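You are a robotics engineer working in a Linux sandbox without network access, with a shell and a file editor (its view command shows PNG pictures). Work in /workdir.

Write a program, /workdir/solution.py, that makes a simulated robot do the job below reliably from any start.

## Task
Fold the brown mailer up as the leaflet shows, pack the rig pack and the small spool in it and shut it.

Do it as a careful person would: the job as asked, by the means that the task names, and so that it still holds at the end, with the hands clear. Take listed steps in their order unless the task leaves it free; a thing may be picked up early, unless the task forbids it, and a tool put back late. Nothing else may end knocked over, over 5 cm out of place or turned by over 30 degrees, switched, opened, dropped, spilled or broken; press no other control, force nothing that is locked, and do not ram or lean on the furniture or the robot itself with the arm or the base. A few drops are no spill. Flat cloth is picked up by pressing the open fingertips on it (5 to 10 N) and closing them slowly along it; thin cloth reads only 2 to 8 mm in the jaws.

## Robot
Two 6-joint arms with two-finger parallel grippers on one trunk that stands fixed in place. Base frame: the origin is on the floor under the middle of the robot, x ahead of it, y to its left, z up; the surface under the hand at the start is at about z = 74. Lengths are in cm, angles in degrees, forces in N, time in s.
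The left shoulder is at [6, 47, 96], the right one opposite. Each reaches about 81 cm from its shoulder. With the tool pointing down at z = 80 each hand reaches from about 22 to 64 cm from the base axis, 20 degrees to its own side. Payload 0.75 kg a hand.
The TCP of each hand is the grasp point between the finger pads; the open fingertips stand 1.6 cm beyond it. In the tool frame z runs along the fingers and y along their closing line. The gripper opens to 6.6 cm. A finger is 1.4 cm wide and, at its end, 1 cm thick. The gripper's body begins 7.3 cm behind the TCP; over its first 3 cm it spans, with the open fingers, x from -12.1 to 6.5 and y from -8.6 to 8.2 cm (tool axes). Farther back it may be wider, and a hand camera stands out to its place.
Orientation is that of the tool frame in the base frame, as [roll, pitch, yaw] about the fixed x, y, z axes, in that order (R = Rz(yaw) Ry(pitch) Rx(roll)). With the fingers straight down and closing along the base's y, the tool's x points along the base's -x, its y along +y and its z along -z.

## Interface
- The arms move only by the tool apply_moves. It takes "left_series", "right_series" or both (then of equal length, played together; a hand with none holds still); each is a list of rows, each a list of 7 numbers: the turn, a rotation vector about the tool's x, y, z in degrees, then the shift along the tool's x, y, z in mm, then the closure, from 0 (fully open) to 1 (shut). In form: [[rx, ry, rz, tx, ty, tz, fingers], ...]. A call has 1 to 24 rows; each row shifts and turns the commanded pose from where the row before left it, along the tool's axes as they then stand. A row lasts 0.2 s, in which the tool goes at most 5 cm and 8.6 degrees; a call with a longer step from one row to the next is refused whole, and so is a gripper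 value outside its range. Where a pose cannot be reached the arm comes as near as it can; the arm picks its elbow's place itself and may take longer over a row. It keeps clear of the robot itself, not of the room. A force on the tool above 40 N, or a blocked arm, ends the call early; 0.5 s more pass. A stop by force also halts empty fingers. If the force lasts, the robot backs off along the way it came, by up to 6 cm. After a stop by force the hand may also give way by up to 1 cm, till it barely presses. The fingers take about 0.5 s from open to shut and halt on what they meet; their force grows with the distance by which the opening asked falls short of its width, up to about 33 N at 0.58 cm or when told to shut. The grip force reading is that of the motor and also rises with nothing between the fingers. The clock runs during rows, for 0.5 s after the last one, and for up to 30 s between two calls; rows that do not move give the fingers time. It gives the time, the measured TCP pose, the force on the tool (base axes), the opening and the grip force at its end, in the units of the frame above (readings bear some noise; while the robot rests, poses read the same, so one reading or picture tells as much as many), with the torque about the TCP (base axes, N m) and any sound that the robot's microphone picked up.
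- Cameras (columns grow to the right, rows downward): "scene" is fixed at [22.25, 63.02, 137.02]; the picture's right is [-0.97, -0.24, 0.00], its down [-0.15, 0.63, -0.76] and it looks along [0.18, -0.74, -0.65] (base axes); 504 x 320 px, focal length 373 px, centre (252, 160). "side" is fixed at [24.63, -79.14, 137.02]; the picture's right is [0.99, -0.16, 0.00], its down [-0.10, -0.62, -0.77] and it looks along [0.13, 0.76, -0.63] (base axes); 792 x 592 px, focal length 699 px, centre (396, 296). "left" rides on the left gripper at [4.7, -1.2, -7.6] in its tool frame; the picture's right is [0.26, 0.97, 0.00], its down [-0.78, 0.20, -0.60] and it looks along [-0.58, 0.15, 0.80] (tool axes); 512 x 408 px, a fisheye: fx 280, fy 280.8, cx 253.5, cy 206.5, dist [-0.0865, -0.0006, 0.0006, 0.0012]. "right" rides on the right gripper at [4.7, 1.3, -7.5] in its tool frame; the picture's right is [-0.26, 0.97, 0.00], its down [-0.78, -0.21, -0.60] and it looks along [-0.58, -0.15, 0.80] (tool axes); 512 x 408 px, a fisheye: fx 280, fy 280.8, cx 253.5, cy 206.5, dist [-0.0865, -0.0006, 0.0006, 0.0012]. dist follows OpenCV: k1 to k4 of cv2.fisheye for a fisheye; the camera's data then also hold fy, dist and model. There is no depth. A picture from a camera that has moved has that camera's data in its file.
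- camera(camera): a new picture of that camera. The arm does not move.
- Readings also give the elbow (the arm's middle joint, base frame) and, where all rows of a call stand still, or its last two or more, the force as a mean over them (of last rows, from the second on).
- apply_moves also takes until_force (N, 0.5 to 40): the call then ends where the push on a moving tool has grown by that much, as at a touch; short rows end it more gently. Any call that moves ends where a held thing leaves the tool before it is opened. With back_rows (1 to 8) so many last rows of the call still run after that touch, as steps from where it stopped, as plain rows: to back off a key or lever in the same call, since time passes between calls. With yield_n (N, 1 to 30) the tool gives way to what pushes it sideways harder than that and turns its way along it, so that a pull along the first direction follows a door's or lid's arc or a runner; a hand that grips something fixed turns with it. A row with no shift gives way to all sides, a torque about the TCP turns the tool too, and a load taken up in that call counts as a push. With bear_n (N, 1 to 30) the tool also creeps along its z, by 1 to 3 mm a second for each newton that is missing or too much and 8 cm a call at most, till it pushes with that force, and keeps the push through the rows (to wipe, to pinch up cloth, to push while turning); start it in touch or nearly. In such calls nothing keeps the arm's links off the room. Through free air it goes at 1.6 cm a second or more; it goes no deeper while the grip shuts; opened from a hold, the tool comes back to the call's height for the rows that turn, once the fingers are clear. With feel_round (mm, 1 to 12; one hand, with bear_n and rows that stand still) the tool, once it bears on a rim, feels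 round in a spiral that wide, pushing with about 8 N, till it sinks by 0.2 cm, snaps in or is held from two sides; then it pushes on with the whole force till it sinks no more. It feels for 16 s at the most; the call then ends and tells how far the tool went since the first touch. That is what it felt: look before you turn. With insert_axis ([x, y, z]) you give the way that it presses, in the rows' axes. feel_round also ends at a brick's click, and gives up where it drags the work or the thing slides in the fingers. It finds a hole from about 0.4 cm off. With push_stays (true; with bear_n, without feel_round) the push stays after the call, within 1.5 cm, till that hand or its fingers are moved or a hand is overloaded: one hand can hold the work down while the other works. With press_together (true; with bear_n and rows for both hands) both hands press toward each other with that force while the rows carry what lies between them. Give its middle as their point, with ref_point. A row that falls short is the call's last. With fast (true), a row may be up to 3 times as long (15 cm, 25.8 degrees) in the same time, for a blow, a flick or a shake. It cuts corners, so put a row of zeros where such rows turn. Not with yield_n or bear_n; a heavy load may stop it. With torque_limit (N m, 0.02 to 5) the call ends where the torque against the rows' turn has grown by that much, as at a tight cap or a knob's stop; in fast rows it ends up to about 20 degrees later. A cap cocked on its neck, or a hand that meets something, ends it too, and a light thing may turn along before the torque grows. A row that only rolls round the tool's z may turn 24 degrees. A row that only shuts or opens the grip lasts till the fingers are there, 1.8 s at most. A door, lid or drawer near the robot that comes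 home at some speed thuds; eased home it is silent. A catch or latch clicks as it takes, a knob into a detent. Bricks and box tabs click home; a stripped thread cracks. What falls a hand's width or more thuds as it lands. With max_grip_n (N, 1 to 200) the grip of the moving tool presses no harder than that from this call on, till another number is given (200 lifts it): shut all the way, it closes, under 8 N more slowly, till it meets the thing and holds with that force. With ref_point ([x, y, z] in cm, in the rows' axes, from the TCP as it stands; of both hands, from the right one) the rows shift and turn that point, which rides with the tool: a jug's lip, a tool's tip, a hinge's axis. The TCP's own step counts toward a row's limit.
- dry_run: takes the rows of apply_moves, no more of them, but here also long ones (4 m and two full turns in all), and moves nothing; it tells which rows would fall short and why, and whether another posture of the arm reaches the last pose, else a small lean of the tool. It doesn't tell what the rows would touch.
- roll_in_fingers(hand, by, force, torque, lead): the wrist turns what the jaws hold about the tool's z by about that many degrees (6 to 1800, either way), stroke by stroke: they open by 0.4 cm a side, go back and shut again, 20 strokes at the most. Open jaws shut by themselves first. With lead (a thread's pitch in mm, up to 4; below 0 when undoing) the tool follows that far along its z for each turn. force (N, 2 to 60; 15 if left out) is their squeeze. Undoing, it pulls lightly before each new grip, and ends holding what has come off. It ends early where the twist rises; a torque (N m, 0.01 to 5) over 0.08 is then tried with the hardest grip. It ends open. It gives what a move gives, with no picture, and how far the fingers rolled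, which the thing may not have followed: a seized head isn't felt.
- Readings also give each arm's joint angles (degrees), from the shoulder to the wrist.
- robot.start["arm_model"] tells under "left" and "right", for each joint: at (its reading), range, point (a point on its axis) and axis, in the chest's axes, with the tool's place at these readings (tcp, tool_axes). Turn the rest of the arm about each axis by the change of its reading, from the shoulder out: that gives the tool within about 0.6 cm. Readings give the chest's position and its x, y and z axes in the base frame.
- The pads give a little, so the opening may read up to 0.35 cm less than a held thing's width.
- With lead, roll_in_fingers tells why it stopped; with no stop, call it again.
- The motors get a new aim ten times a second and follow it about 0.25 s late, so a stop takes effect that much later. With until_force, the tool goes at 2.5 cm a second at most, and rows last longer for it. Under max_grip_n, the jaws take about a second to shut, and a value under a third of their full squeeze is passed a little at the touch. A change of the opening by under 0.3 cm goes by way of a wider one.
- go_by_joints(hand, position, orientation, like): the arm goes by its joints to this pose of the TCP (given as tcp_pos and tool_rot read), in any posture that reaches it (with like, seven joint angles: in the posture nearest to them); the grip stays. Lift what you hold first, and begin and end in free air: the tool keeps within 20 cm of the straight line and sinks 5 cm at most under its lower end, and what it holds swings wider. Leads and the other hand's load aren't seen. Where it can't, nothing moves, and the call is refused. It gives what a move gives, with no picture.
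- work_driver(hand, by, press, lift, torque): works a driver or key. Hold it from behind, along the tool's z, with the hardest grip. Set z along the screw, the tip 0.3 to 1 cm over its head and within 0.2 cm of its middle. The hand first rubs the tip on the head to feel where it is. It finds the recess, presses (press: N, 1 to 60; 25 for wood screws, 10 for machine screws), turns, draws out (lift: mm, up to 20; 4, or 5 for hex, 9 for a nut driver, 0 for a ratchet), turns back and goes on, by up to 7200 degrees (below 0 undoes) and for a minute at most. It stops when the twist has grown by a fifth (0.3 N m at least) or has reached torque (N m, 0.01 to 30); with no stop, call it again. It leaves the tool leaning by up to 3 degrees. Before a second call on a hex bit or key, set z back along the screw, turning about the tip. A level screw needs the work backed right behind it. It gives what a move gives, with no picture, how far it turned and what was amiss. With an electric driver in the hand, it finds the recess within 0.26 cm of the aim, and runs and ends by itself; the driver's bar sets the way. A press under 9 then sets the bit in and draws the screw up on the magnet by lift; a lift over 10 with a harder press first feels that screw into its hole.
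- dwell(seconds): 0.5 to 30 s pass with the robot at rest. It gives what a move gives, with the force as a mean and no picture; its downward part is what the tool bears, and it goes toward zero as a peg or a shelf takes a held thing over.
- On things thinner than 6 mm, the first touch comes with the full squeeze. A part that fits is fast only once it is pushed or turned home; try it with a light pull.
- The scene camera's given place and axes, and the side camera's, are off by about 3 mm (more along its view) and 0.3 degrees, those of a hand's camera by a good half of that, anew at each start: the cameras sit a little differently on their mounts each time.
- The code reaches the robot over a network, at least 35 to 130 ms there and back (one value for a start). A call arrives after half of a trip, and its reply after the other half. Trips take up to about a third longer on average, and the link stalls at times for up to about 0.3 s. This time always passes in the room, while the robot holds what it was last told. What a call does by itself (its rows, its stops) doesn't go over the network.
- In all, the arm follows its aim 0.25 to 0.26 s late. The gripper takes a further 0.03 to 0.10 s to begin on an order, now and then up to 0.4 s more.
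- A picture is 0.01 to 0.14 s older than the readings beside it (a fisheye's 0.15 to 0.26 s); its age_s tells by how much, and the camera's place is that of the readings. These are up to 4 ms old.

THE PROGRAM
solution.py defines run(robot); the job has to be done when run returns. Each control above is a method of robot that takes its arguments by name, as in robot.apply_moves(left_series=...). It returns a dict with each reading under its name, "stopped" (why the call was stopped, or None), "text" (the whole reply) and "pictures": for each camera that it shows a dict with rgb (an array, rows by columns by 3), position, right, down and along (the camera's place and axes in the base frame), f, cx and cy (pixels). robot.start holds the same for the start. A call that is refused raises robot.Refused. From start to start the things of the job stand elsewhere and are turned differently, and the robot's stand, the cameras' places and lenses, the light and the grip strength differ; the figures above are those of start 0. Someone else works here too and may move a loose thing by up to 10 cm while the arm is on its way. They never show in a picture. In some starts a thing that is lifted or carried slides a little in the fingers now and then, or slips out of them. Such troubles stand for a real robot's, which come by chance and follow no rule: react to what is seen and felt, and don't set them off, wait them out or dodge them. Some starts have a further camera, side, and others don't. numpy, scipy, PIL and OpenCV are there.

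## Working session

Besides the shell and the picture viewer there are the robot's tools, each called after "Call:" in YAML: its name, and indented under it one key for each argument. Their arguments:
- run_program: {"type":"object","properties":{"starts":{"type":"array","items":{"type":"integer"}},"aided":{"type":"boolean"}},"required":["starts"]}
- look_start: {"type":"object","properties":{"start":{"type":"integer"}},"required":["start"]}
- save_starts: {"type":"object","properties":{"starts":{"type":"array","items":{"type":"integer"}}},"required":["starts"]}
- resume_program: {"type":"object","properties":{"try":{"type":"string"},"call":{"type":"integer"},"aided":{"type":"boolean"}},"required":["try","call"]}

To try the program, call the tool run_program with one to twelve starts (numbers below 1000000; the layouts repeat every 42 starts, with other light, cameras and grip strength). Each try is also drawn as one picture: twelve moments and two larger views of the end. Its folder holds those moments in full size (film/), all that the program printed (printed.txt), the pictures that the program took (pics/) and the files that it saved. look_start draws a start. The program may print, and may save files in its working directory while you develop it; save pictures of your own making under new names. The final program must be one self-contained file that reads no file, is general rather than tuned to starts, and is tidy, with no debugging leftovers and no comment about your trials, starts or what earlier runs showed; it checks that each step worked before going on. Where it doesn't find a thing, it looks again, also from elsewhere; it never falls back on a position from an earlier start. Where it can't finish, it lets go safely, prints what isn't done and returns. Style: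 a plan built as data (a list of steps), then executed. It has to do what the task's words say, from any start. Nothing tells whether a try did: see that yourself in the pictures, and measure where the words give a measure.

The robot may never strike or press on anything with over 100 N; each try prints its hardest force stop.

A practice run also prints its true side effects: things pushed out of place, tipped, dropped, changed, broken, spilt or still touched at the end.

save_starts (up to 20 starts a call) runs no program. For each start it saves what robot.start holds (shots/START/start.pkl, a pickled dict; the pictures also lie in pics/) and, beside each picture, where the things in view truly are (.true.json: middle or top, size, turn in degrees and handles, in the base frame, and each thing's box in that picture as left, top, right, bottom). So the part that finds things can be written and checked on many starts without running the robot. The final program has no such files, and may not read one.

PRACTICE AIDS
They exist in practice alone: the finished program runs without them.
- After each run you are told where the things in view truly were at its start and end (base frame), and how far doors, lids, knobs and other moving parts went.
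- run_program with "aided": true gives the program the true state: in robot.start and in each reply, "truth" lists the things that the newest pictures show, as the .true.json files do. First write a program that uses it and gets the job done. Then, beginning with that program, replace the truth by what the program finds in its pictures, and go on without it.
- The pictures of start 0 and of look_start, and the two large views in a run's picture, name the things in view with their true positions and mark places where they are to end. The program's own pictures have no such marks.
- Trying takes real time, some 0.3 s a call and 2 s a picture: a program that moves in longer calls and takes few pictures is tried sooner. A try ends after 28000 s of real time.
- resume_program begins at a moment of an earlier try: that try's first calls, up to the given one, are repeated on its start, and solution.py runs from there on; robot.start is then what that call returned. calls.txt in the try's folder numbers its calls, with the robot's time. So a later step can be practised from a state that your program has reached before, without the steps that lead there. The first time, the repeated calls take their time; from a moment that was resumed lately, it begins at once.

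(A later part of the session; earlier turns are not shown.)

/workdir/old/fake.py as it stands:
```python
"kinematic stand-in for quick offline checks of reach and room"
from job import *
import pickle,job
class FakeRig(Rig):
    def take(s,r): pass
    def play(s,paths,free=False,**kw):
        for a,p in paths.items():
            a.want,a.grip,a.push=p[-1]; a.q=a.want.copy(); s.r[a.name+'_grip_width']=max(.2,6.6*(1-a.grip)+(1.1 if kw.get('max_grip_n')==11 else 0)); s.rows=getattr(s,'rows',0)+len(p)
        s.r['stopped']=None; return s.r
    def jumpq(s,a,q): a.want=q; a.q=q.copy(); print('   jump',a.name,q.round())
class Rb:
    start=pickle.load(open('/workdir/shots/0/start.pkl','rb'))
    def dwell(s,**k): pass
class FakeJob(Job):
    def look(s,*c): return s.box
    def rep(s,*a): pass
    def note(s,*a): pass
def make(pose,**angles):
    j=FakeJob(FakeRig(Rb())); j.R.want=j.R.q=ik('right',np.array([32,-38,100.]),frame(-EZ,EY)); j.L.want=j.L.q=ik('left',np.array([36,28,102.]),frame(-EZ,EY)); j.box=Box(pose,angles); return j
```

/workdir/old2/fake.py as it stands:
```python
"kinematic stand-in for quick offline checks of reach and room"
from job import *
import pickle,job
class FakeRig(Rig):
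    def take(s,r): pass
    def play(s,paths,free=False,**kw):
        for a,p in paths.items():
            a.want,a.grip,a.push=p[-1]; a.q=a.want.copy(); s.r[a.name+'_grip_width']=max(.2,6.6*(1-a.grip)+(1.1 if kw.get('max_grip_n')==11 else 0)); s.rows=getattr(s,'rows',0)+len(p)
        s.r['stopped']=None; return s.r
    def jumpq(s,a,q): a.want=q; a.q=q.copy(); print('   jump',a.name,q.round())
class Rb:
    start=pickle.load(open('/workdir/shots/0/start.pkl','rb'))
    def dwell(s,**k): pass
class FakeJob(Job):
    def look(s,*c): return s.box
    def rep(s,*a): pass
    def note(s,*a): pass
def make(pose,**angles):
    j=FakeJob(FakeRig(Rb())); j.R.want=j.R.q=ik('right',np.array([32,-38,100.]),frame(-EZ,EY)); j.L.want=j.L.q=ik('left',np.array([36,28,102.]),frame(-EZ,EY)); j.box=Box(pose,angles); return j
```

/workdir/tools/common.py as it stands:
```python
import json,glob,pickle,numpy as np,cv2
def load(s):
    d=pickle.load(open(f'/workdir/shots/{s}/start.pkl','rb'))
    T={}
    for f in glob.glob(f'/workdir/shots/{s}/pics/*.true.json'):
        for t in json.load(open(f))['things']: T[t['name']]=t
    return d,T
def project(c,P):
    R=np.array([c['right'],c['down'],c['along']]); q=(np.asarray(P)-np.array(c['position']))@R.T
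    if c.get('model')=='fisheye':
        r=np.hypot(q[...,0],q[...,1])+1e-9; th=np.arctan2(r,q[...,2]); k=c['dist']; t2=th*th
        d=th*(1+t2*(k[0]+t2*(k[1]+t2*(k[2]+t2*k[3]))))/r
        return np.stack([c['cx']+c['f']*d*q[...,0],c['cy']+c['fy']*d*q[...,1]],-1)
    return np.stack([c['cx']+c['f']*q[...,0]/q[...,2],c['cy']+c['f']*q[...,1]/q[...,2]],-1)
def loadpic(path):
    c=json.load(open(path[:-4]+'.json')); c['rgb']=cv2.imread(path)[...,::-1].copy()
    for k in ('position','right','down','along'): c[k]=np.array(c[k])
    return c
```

```bash
cd /workdir && ls && wc -l parts/*.py harness.py fake.py
```

```text
__pycache__
build.sh
ck
fake.py
harness.py
last.sh
mailer.py
old
old2
parts
pics
runs
shots
solution.py
start0
tools
view
  333 parts/1_base.py
  190 parts/2_model.py
  430 parts/3_eyes.py
  192 parts/4_moves.py
  499 parts/5_job.py
  122 parts/7_plan.py
  112 harness.py
   39 fake.py
 1917 total
```

```bash
cd /workdir && cat parts/1_base.py parts/2_model.py
```

```text
"""Folds the brown mailer, packs the rig pack and the small spool in it and shuts it.

The job is the list PLAN at the end of this file. Lengths are in cm, angles in degrees,
forces in N. The mailer's own frame has X along its long side, Y toward the lid and Z up,
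with the origin on the table under the middle of its base.
"""
import re
from dataclasses import dataclass, field, replace
from functools import cached_property
from itertools import product

import cv2
import numpy as np
from scipy import ndimage
from scipy.optimize import least_squares
from scipy.spatial import cKDTree
from scipy.spatial.transform import Rotation

EX, EY, EZ = np.eye(3)
NOTHING = np.zeros(3)
TABLE = 74.0


class Stuck(Exception):
    """A move could not be made, or did not do what it should."""


# ---------------------------------------------------------------- geometry

def sind(angle):
    return np.sin(np.radians(angle))


def cosd(angle):
    return np.cos(np.radians(angle))


def wrap(angle):
    return (angle + 180) % 360 - 180


def length(v):
    return np.sqrt(np.sum(np.square(v), -1))


def unit(v):
    return v / (length(v)[..., None] + 1e-12)


def heading(azimuth):
    return np.array([cosd(azimuth), sind(azimuth), 0])


def turn(vector):
    """The rotation matrix of a rotation vector."""
    return cv2.Rodrigues(np.radians(np.asarray(vector, float)))[0]


def turn_of(R):
    return Rotation.from_matrix(R).as_rotvec(degrees=True)


def frame(z, y):
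    return np.column_stack([np.cross(y, z), y, z])


def hand_axes(azimuth, tilt, spin, lean=0):
    """Fingers down and closing along spin, then tilted so that the wrist moves toward
    azimuth; lean turns the hand about its closing line and raises its wide side."""
    return turn(heading(azimuth + 90) * tilt) @ frame(-EZ, heading(spin)) @ turn(-EY * lean)


# ---------------------------------------------------------------- the arms

SHOULDER = {'left': np.array([6., 47, 96]), 'right': np.array([6., -47, 96])}
MIRROR = {'left': -1, 'right': 1}
UPPER_ARM, FOREARM, HAND, TIP, OPEN = np.array([5.955, 0, 30]), 30., 19.97, 1.6, 6.6
TOOL = np.array([[0, 0, 1.], [0, 1, 0], [-1, 0, 0]])
LOWEST = np.array([-175, -104, 2, -175, -105, -175.])
HIGHEST = np.array([175, 70, 178, 175, 126, 175.])
STIFFNESS = np.array([2.6, 4.4, 5.5, .9, 1.7, .5])


def chain(hand, q):
    """The axis of each joint, a point on each axis, and the tool's axes."""
    s = MIRROR[hand]
    waist = turn(EZ * s * q[0])
    fore = waist @ turn(EY * (q[1] + q[2] - 90))
    rolled = fore @ turn(EX * s * q[3])
    R = rolled @ turn(EY * q[4]) @ turn(EX * s * q[5]) @ TOOL
    shoulder = SHOULDER[hand]
    elbow = shoulder + waist @ turn(EY * q[1]) @ UPPER_ARM
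    wrist = elbow + FOREARM * fore[:, 0]
    axes = [s * EZ, waist[:, 1], waist[:, 1], s * fore[:, 0], rolled[:, 1], s * R[:, 2]]
    return np.array(axes), np.array([shoulder, shoulder, elbow, wrist, wrist, wrist]), R


def tool_pose(hand, q):
    _, points, R = chain(hand, q)
    return points[3] + HAND * R[:, 2], R


def flipped(q):
    """The other wrist posture for the same tool pose."""
    return np.r_[q[:3], wrap(q[3] + 180), -q[4], wrap(q[5] + 180)]


def joints_for(hand, p, R, near=None):
    s, upper = MIRROR[hand], length(UPPER_ARM)
    crank = np.degrees(np.arctan2(UPPER_ARM[0], UPPER_ARM[2]))
    wrist = p - HAND * R[:, 2] - SHOULDER[hand]
    far = length(wrist)
    if not 5 < far < upper + FOREARM - .04:
        return None
    waist = np.degrees(np.arctan2(wrist[1], wrist[0]))
    rise = np.arcsin(wrist[2] / far) + np.arccos((upper**2 + far**2 - FOREARM**2) / (2 * upper * far))
    shoulder = 90 - crank - np.degrees(rise)
    elbow = 180 + crank - np.degrees(np.arccos((upper**2 + FOREARM**2 - far**2) / (2 * upper * FOREARM)))
    M = (turn(EZ * waist) @ turn(EY * (shoulder + elbow - 90))).T @ R @ TOOL.T
    rest = [s * np.arctan2(M[1, 0], -M[2, 0]), np.arccos(min(1, max(-1, M[0, 0]))), s * np.arctan2(M[0, 1], M[0, 2])]
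    q = np.r_[s * waist, shoulder, elbow, np.degrees(rest)]
    if near is None:
        return q
    return near + min(wrap(q - near), wrap(flipped(q) - near), key=lambda d: abs(d).sum())


def leeway(postures):
    """Degrees left to a joint's limit, a stretched elbow or a straight wrist."""
    Q = np.atleast_2d(postures)
    return min((Q - LOWEST).min(), (HIGHEST - Q).min(), Q[:, 2].min() - 18, abs(Q[:, 4]).min() - 10) - 2


@dataclass
class Way:
    """A pose of the fingertips to go through. What is left out stays as it was."""
    p: np.ndarray = None
    R: np.ndarray = None
    gap: float = None
    push: np.ndarray = None
    rows: int = 1
    step: float = 3.
    box: 'Box' = None       # the mailer as it will be by then
    touch: float = 6.5      # so much of the fingers may touch it


class Arm:
    """One arm: what it reads, what it was told, and how it strays from both."""
    DOUBT = np.array([2, 1, 1, 4, 4, 4, .7, .7, .7, .18, .18, .18])

    def __init__(self, name, reply):
        self.name = name
        self.errors = np.zeros(12)          # of the joints, the shoulder's place and the camera's
        self.read(reply)
        self.aim, self.want = self.read_pose, self.q
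        self.gap, self.push, self.squeeze = OPEN, NOTHING, 200
        self.last_way = np.zeros(6)         # the direction in which each joint last moved
        self.extra_lag, self.samples = np.zeros((2, 6)), np.ones((2, 6))

    def read(self, reply):
        angles = Rotation.from_euler('xyz', reply[self.name + '_tool_rot'], degrees=True)
        self.read_pose = np.array(reply[self.name + '_tcp_pos']), angles.as_matrix()
        self.width = reply[self.name + '_grip_width']
        self.force = np.array(reply[self.name + '_ft_force'])
        self.q = np.delete(reply[self.name + '_joint angles'], 2)
        finer = joints_for(self.name, *self.read_pose, self.q)
        if finer is not None and abs(finer - self.q).max() < .3:
            self.q = finer

    def pose(self, q, errors=None):
        """The true fingertip place and tool axes at the read joint angles q."""
        errors = self.errors if errors is None else errors
        p, R = tool_pose(self.name, q + errors[:6])
        return p + errors[6:9] + TIP * R[:, 2], R

    def posture(self, p, R, near=None):
        near = None if near is None else near + self.errors[:6]
        q = joints_for(self.name, p - self.errors[6:9] - TIP * R[:, 2], R, near)
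        return None if q is None else q - self.errors[:6]

    def higher(self, q, rise):
        """The same wrist angles with the wrist higher, drawn in where the arm would be stretched."""
        _, points, R = chain(self.name, q)
        wrist = points[3] - points[0]
        if rise == 0 or wrist[2] > 34:
            return q
        wrist[2] = min(wrist[2] + rise, 34)
        wrist[:2] *= min(1, np.sqrt(57**2 - wrist[2]**2) / length(wrist[:2]))
        return np.r_[joints_for(self.name, wrist + points[0] + HAND * R[:, 2], R)[:3], q[3:]]

    def filled(self, ways):
        last = Way(*self.pose(self.want), self.gap, self.push)
        for way in ways:
            kept = {key: getattr(last, key) for key in ('p', 'R', 'gap', 'push') if getattr(way, key) is None}
            last = replace(way, **kept)
            yield last

    def path(self, ways, swing=6.):
        """Rows of (joint angles, opening, push) along straight lines through the ways."""
        (p, R), q, push, rows = self.pose(self.want), self.want, self.push, []
        for way in self.filled(ways):
            vector = turn_of(R.T @ way.R)
            n = int(np.ceil(max(way.rows, length(way.p - p) / way.step, length(vector) / swing) - 1e-6))
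            for part in np.arange(1, n + 1) / n:
                q = self.posture(p + (way.p - p) * part, R @ turn(vector * part), q)
                if q is None or (q < LOWEST + 1).any() or (q > HIGHEST - 1).any():
                    raise Stuck(f'the {self.name} arm does not reach')
                rows.append((q, way.gap, push + (way.push - push) * part))
            p, R, push = way.p, way.R, way.push
        return rows

    def commands(self, path):
        """Joint commands that make up for the soft joints' sag and friction and give the push."""
        at, way, out = self.q, self.last_way, []
        for q, _, push in path:
            moves = abs(q - at) > .08
            way, at = np.where(moves, np.sign(q - at), way), np.where(moves, q, at)
            axes, points, R = chain(self.name, q)
            torque = lambda place, force: (axes * np.cross(place - points, force)).sum(1) / 100
            masses = [(1, .79, points[1] + .69 * (points[2] - points[1])),
                      (2, .74, points[2] + .62 * (points[3] - points[2])), (5, .75, points[3] + R @ [-.5, 0, 8.5])]
            weight = sum(torque(place, -9.81 * kg * EZ) * (np.arange(6) <= link) for link, kg, place in masses)
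            sag = np.array([0, .15, .35, 0, 0, 0]) + weight * [0, .17, 0, .7, .5, 0]
            friction = np.array([.17, .55 + .08 * abs(weight[1]), .45, .22, .22, .22])
            lead = way * max(0, 1 - length(push) / 8)
            lag = sag - lead * friction + self.extra_lag[0] * (1 + lead) / 2 + self.extra_lag[1] * (1 - lead) / 2
            out.append((q - lag + torque(points[3] + HAND * R[:, 2], push) / STIFFNESS, way))
        return out

    def learn(self, before):
        """After a move through free air: note how far each joint stayed behind."""
        miss = self.q - self.want
        for j in np.flatnonzero(((self.want - before) * self.last_way > .4) & (abs(miss) < 2)):
            side = int(self.last_way[j] < 0)
            self.samples[side, j] += 1
            self.extra_lag[side, j] += miss[j] * max(.25, 1 / self.samples[side, j])


class Rig:
    """Turns paths into calls of the robot."""

    def __init__(self, robot):
        self.robot = robot
        self.arms = {name: Arm(name, robot.start) for name in SHOULDER}
        self.clicks = 0

    def listen(self, reply):
        self.clicks += len(re.findall('heard.*click', reply['text']))
        return reply

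    def take(self, reply):
        for arm in self.arms.values():
            arm.read(reply)
        return self.listen(reply)

    def picture(self, camera):
        return self.listen(self.robot.camera(camera=camera))['pictures'][camera]

    def wait(self, seconds):
        self.take(self.robot.dwell(seconds=seconds))

    def jump(self, arm, q):
        """Go by the joints; this also makes the commanded pose known again after a stop."""
        p, R = tool_pose(arm.name, q)
        angles = Rotation.from_matrix(R).as_euler('xyz', degrees=True)
        reply = self.take(self.robot.go_by_joints(hand=arm.name, position=p.tolist(), orientation=angles.tolist(),
                                                  like=np.insert(q, 2, 0).tolist()))
        arm.aim, arm.want, arm.last_way, arm.push = (p, R), q, np.zeros(6), NOTHING
        if reply['stopped'] or abs(arm.q - q).max() > 12:
            self.give_up([arm], reply['stopped'] or 'the arm took another posture')

    def give_up(self, arms, why):
        for arm in arms:
            arm.aim, arm.want, arm.push = arm.read_pose, arm.q, NOTHING
        raise Stuck(why)

    def play(self, paths, squeeze=200, free=False, sliding=False):
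        """Play the arms' paths together. With sliding, card may slip from between the fingers."""
        count = max(map(len, paths.values()))
        paths = {arm: path + path[-1:] * (count - len(path)) for arm, path in paths.items()}
        commands = {arm: arm.commands(path) for arm, path in paths.items()}
        rows, marks = self.rows(paths, commands)
        for first in range(0, len(marks), 24):
            series = {arm.name + '_series': rows[arm][first:first + 24] for arm in paths}
            limit = {'max_grip_n': squeeze} if any(arm.squeeze != squeeze for arm in paths) else {}
            reply = self.take(self.robot.apply_moves(**series, **limit))
            stopped = reply['stopped'] or ('out of reach' in reply['text'] and 'a row fell short')
            row = re.search(r'row (\d+)', reply['text']) if stopped else None
            i, aims = marks[min(first + (int(row[1]) if row else 24), len(marks)) - 1]
            slid = stopped and sliding and 'left the tool' in stopped
            for arm, path in paths.items():
                arm.squeeze = squeeze
                if slid:
                    self.jump(arm, commands[arm][i][0])
                else:
                    arm.aim = aims[arm]
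                (arm.want, arm.gap, arm.push), arm.last_way = path[i], commands[arm][i][1]
            if slid:
                eased = {arm: [(arm.want, arm.gap + .3, arm.push)] + path[i + 1:] for arm, path in paths.items()}
                return self.play(eased, squeeze, free, sliding)
            if stopped:
                self.give_up(paths, stopped)
        if free and count > 4:
            for arm, path in paths.items():
                arm.learn(path[-4][0])

    @staticmethod
    def rows(paths, commands):
        """The robot's rows, and for each the index in the paths and the commanded poses after it."""
        rows, marks, aims = {arm: [] for arm in paths}, [], {arm: arm.aim for arm in paths}
        for i in range(len(next(iter(paths.values())))):
            goals = {arm: tool_pose(arm.name, commands[arm][i][0]) for arm in paths}
            size = max(max(length(p - aims[arm][0]) / 4.9, length(turn_of(aims[arm][1].T @ R)) / 8.5)
                       for arm, (p, R) in goals.items())
            for left in range(int(size) + 1, 0, -1):
                for arm, (p, R) in list(aims.items()):
                    vector, shift = turn_of(R.T @ goals[arm][1]) / left, (goals[arm][0] - p) / left
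                    closure = np.clip(1 - paths[arm][i][1] / OPEN, 0, 1)
                    rows[arm].append(np.r_[vector, R.T @ shift * 10, closure].tolist())
                    aims[arm] = p + shift, R @ turn(vector)
                marks.append((i, dict(aims)))
        return rows, marks

    def go(self, arm, *ways, **how):
        self.play({arm: arm.path(ways)}, **how)

    def bear(self, arm, force):
        """Add what the joints' friction took from a downward push. Gives the push that is now asked."""
        missing = min(force - arm.force[2], 11)
        if missing > 1:
            self.go(arm, Way(push=arm.push - missing * EZ, rows=2))
        return -arm.push[2]


# ---------------------------------------------------------------- shapes

SIDE = {'L': -1, 'R': 1}
CARD = .3


def mirrored(points):
    return [(-x, y) for x, y in points[::-1]]


def blank():
    """The outline of each panel in the flat blank, and the hinges as (parent, point, way out)."""
    halves = {'base': [(8.83, -5.15), (8.83, 5.15)], 'front': [(8.5, -10.95), (8.5, -5.15)],
              'back': [(8.5, 5.15), (8.5, 10.95)], 'lid': [(7.68, 10.95), (7.68, 20.96)],
              'tuck': [(7.3, 20.96), (7.3, 24), (7, 25.1), (6.2, 25.9), (5.1, 26.2)]}
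    outlines = {name: half + mirrored(half) for name, half in halves.items()}
    hinges = {'front': ('base', (0, -5.15), (0, -1)), 'back': ('base', (0, 5.15), (0, 1)),
              'lid': ('back', (0, 10.95), (0, 1)), 'tuck': ('lid', (0, 20.96), (0, 1))}
    ear = [(8.5, 5.5), (13.1, 5.5), (13.3, 6), (13.3, 9.2), (10.8, 10.65), (8.5, 10.8)]
    paired = {'back_ear': ('back', ear), 'front_ear': ('front', [(x, -y) for x, y in ear[::-1]]),
              'outer': ('base', [(8.83, -5.3), (14.62, -5.3), (14.62, 5.3), (8.83, 5.3)]),
              'top': ('outer{}', [(14.62, -4.95), (15.31, -4.95), (15.31, 4.95), (14.62, 4.95)]),
              'inner': ('top{}', [(15.31, -4.92), (20.95, -4.6), (20.95, 4.6), (15.31, 4.92)]),
              'wing': ('lid', [(7.68, 11.1), (9, 11.55), (10.3, 12.4), (11.5, 13.7), (12.7, 15.5), (12.7, 18.65),
                               (7.68, 20.4)])}
    for (name, (parent, points)), (side, sign) in product(paired.items(), SIDE.items()):
        outlines[name + side] = points if sign > 0 else mirrored(points)
        hinges[name + side] = parent.format(side), (sign * points[0][0], 0), (sign, 0)
    return {name: np.array(points, float) for name, points in outlines.items()}, hinges


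OUTLINES, HINGES = blank()
PANELS = list(OUTLINES)


def borders():
    """For each panel the lines (nx, ny, -d) that bound it."""
    lines = np.zeros((len(PANELS), 10, 3), np.float32)
    for row, points in zip(lines, OUTLINES.values()):
        out = unit(np.roll(points, -1, 0) - points)[:, ::-1] * [1, -1]
        row[:] = np.resize(np.c_[out, -(out * points).sum(1)], row.shape)
    return lines


BORDERS = borders()


def beyond(flat, panels=slice(None)):
    """How far points (panel, point, xy) lie outside their panels' outlines."""
    lines = BORDERS[panels]
    return (lines[..., :2] @ np.swapaxes(flat[..., :2], -1, -2) + lines[..., 2:]).max(-2)


def rest_after(angle):
    """Where a crease springs back to after it was held at an angle."""
    return .635 * np.sign(angle) * max(abs(angle) - 15, 0)


class Box:
    """The mailer: its pose (x, y, yaw) and its hinge angles. Three more entries tell how it is
    held: lift, tip (raises the right end) and rock (raises the front)."""

    def __init__(self, pose, angles=()):
        self.pose = np.array(pose, float)
        self.angles = {**dict.fromkeys([*HINGES, 'lift', 'tip', 'rock'], 0.), **dict(angles)}
        tip, rock = self['tip'], self['rock']
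        self.R = turn(EZ * self.pose[2]) @ turn([-rock, -tip, 0])
        self.origin = np.r_[self.pose[:2], TABLE + self['lift'] + 8.98 * abs(sind(tip)) + 5.3 * abs(sind(rock))]
        self.placed = {'base': (self.R, self.at(0, 0, CARD / 2))}

    def __getitem__(self, name):
        return self.angles[name]

    def at(self, x, y, z):
        return self.R @ [x, y, z] + self.origin

    def folded(self, **angles):
        return Box(self.pose, {**self.angles, **angles})

    def moved(self, pose):
        return Box(pose, self.angles)

    def panel(self, name):
        """The rotation and shift that take the flat blank's points to this panel's place."""
        if name not in self.placed:
            parent, (x, y), (dx, dy) = HINGES[name]
            R, shift = self.panel(parent)
            folded = R @ turn([dy * self[name], -dx * self[name], 0])
            self.placed[name] = folded, shift + (R - folded) @ [x, y, 0]
        return self.placed[name]

    def on(self, name, x, y, z=0):
        R, shift = self.panel(name)
        return R @ [x, y, z] + shift

    @cached_property
    def frames(self):
        return tuple(np.array(column, np.float32) for column in zip(*map(self.panel, PANELS)))

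    def rim(self):
        """Points along all panels' edges; the base's come first."""
        return np.vstack([np.linspace(points, np.roll(points, 1, 0), 4, endpoint=False).reshape(-1, 2)
                          @ self.panel(name)[0][:, :2].T + self.panel(name)[1] for name, points in OUTLINES.items()])

    def tool(self, *args):
        return self.R @ hand_axes(*args)

    def pinch(self, name, at, azimuth, sign):
        """A hand that lies in a panel's plane and comes from an azimuth of the flat blank."""
        R = self.panel(name)[0]
        return self.on(name, *at), frame(-R @ heading(azimuth), sign * R[:, 2])

    def distance(self, points, but=()):
        chosen = [i for i, name in enumerate(PANELS) if name not in but]
        R, shift = (column[chosen] for column in self.frames)
        flat = (points.astype(np.float32) - shift[:, None]) @ R
        return np.hypot(np.maximum(beyond(flat, chosen), 0), np.maximum(abs(flat[..., 2]) - CARD / 2, 0)).min()

    def apart(self, other):
        """How far the mailer's ends lie from those of another state."""
        return length(self.pose[:2] - other.pose[:2]) + abs(wrap(self.pose[2] - other.pose[2])) / 5

    def toward(self, *states, count=None):
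        """Close states from this one through the given ones."""
        out = []
        for a, b in zip((self,) + states, states):
            move, change = b.pose - a.pose, {name: b[name] - a[name] for name in a.angles}
            n = count or int(max(length(move[:2]) / 1.5, abs(move[2]) / 4, max(map(abs, change.values())) / 5)) + 1
            out += [Box(a.pose + move * part, {name: a[name] + change[name] * part for name in change})
                    for part in np.arange(1, n + 1) / n]
        return out


def skin(a, b, step):
    """Points on the solid between two rectangles (x0, x1, y0, y1, z)."""
    layers, points = np.linspace(a, b, int(abs(b[4] - a[4]) / step) + 2), []
    for i, (x0, x1, y0, y1, z) in enumerate(layers):
        xs, ys = (np.linspace(lo, hi, int((hi - lo) / step) + 2) for lo, hi in ((x0, x1), (y0, y1)))
        points += [(x, y, z) for x, y in product(xs, ys) if i in (0, len(layers) - 1) or x in (x0, x1) or y in (y0, y1)]
    return np.array(points)


BODY = np.vstack([skin((-2, 2, -7.6, 7.6, -9.4), (-2, 2, -7.6, 7.6, -11.6), 1.4),
                  skin((-3, 3, -2.6, 2.6, -11.6), (-3, 3, -2.6, 2.6, -24), 2.2),
                  skin((3.5, 6.3, -2.3, 2.3, -9), (3.5, 6.6, -2.3, 2.3, -12), 1.6),
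                  skin((-10.9, -10.2, -2.3, 2.3, -10), (-12.1, -6, -2.3, 2.3, -12.2), 1.6),
                  skin((-12.1, -3, -2.3, 2.3, -12.6), (-7, -3, -2.3, 2.3, -16.3), 2)])
FINGER = np.vstack([skin((-.67, .67, 0, .85, 0), (-2.4, 2.4, 0, 2.2, -6.3), .9),
                    skin((-2.4, 2.4, 0, 2.3, -7), (-2.2, 2.2, 0, 2.5, -9), 1.3)])
SHUT_FINGERS = np.vstack([FINGER, FINGER * [1, -1, 1]])


def hand_points(p, R, gap, without=-1):
    """Points on the hand, without so much of the fingers' ends."""
    finger = FINGER[FINGER[:, 2] < -without] + [0, gap / 2, 0]
    return np.vstack([BODY, finger, finger * [1, -1, 1]]) @ R.T + p


def forearm_points(arm, q):
    _, points, _ = chain(arm.name, q + arm.errors[:6])
    return np.linspace(points[3], points[2], 14) + arm.errors[6:9]


def off_stand(points):
    """How far the points keep from the robot's own stand."""
    return np.maximum(points[:, 0] - 18, points[:, 2] - 83.7).min()


def lowest(R, gap=0):
    """How far the fingertips' lowest corner lies under their middle."""
    return .67 * abs(R[2, 0]) + (.8 + gap / 2) * abs(R[2, 1])


def touching(box, name, at, R, off=0):
    """The place from which shut fingers touch a panel's outer face near a point."""
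    flat = SHUT_FINGERS @ R.T @ box.panel(name)[0] + [*at, 0]
    over = beyond(flat, PANELS.index(name)) < 0
    return box.on(name, *at, -CARD / 2 - off - flat[over, 2].max())


def behind(edge, inward, up, slope, depth, R, gap=0, off=0):
    """The place from which the leading fingertip touches a sloping plane from behind,
    at some depth under an edge that lies in that plane."""
    normal, along = inward * sind(slope) + up * cosd(slope), np.cross(inward, up)
    across = R[:, 1] * np.sign(R[:, 1] @ inward + 1e-9)
    corners = [across * y + R[:, 0] * x for y in (gap / 2 + .85, gap / 2 if gap else -.85) for x in (-.67, .67)]
    corner = max(corners, key=lambda c: c @ normal)
    return edge - depth * (up * sind(slope) - inward * cosd(slope)) - off * normal - corner + (corner @ along) * along
```

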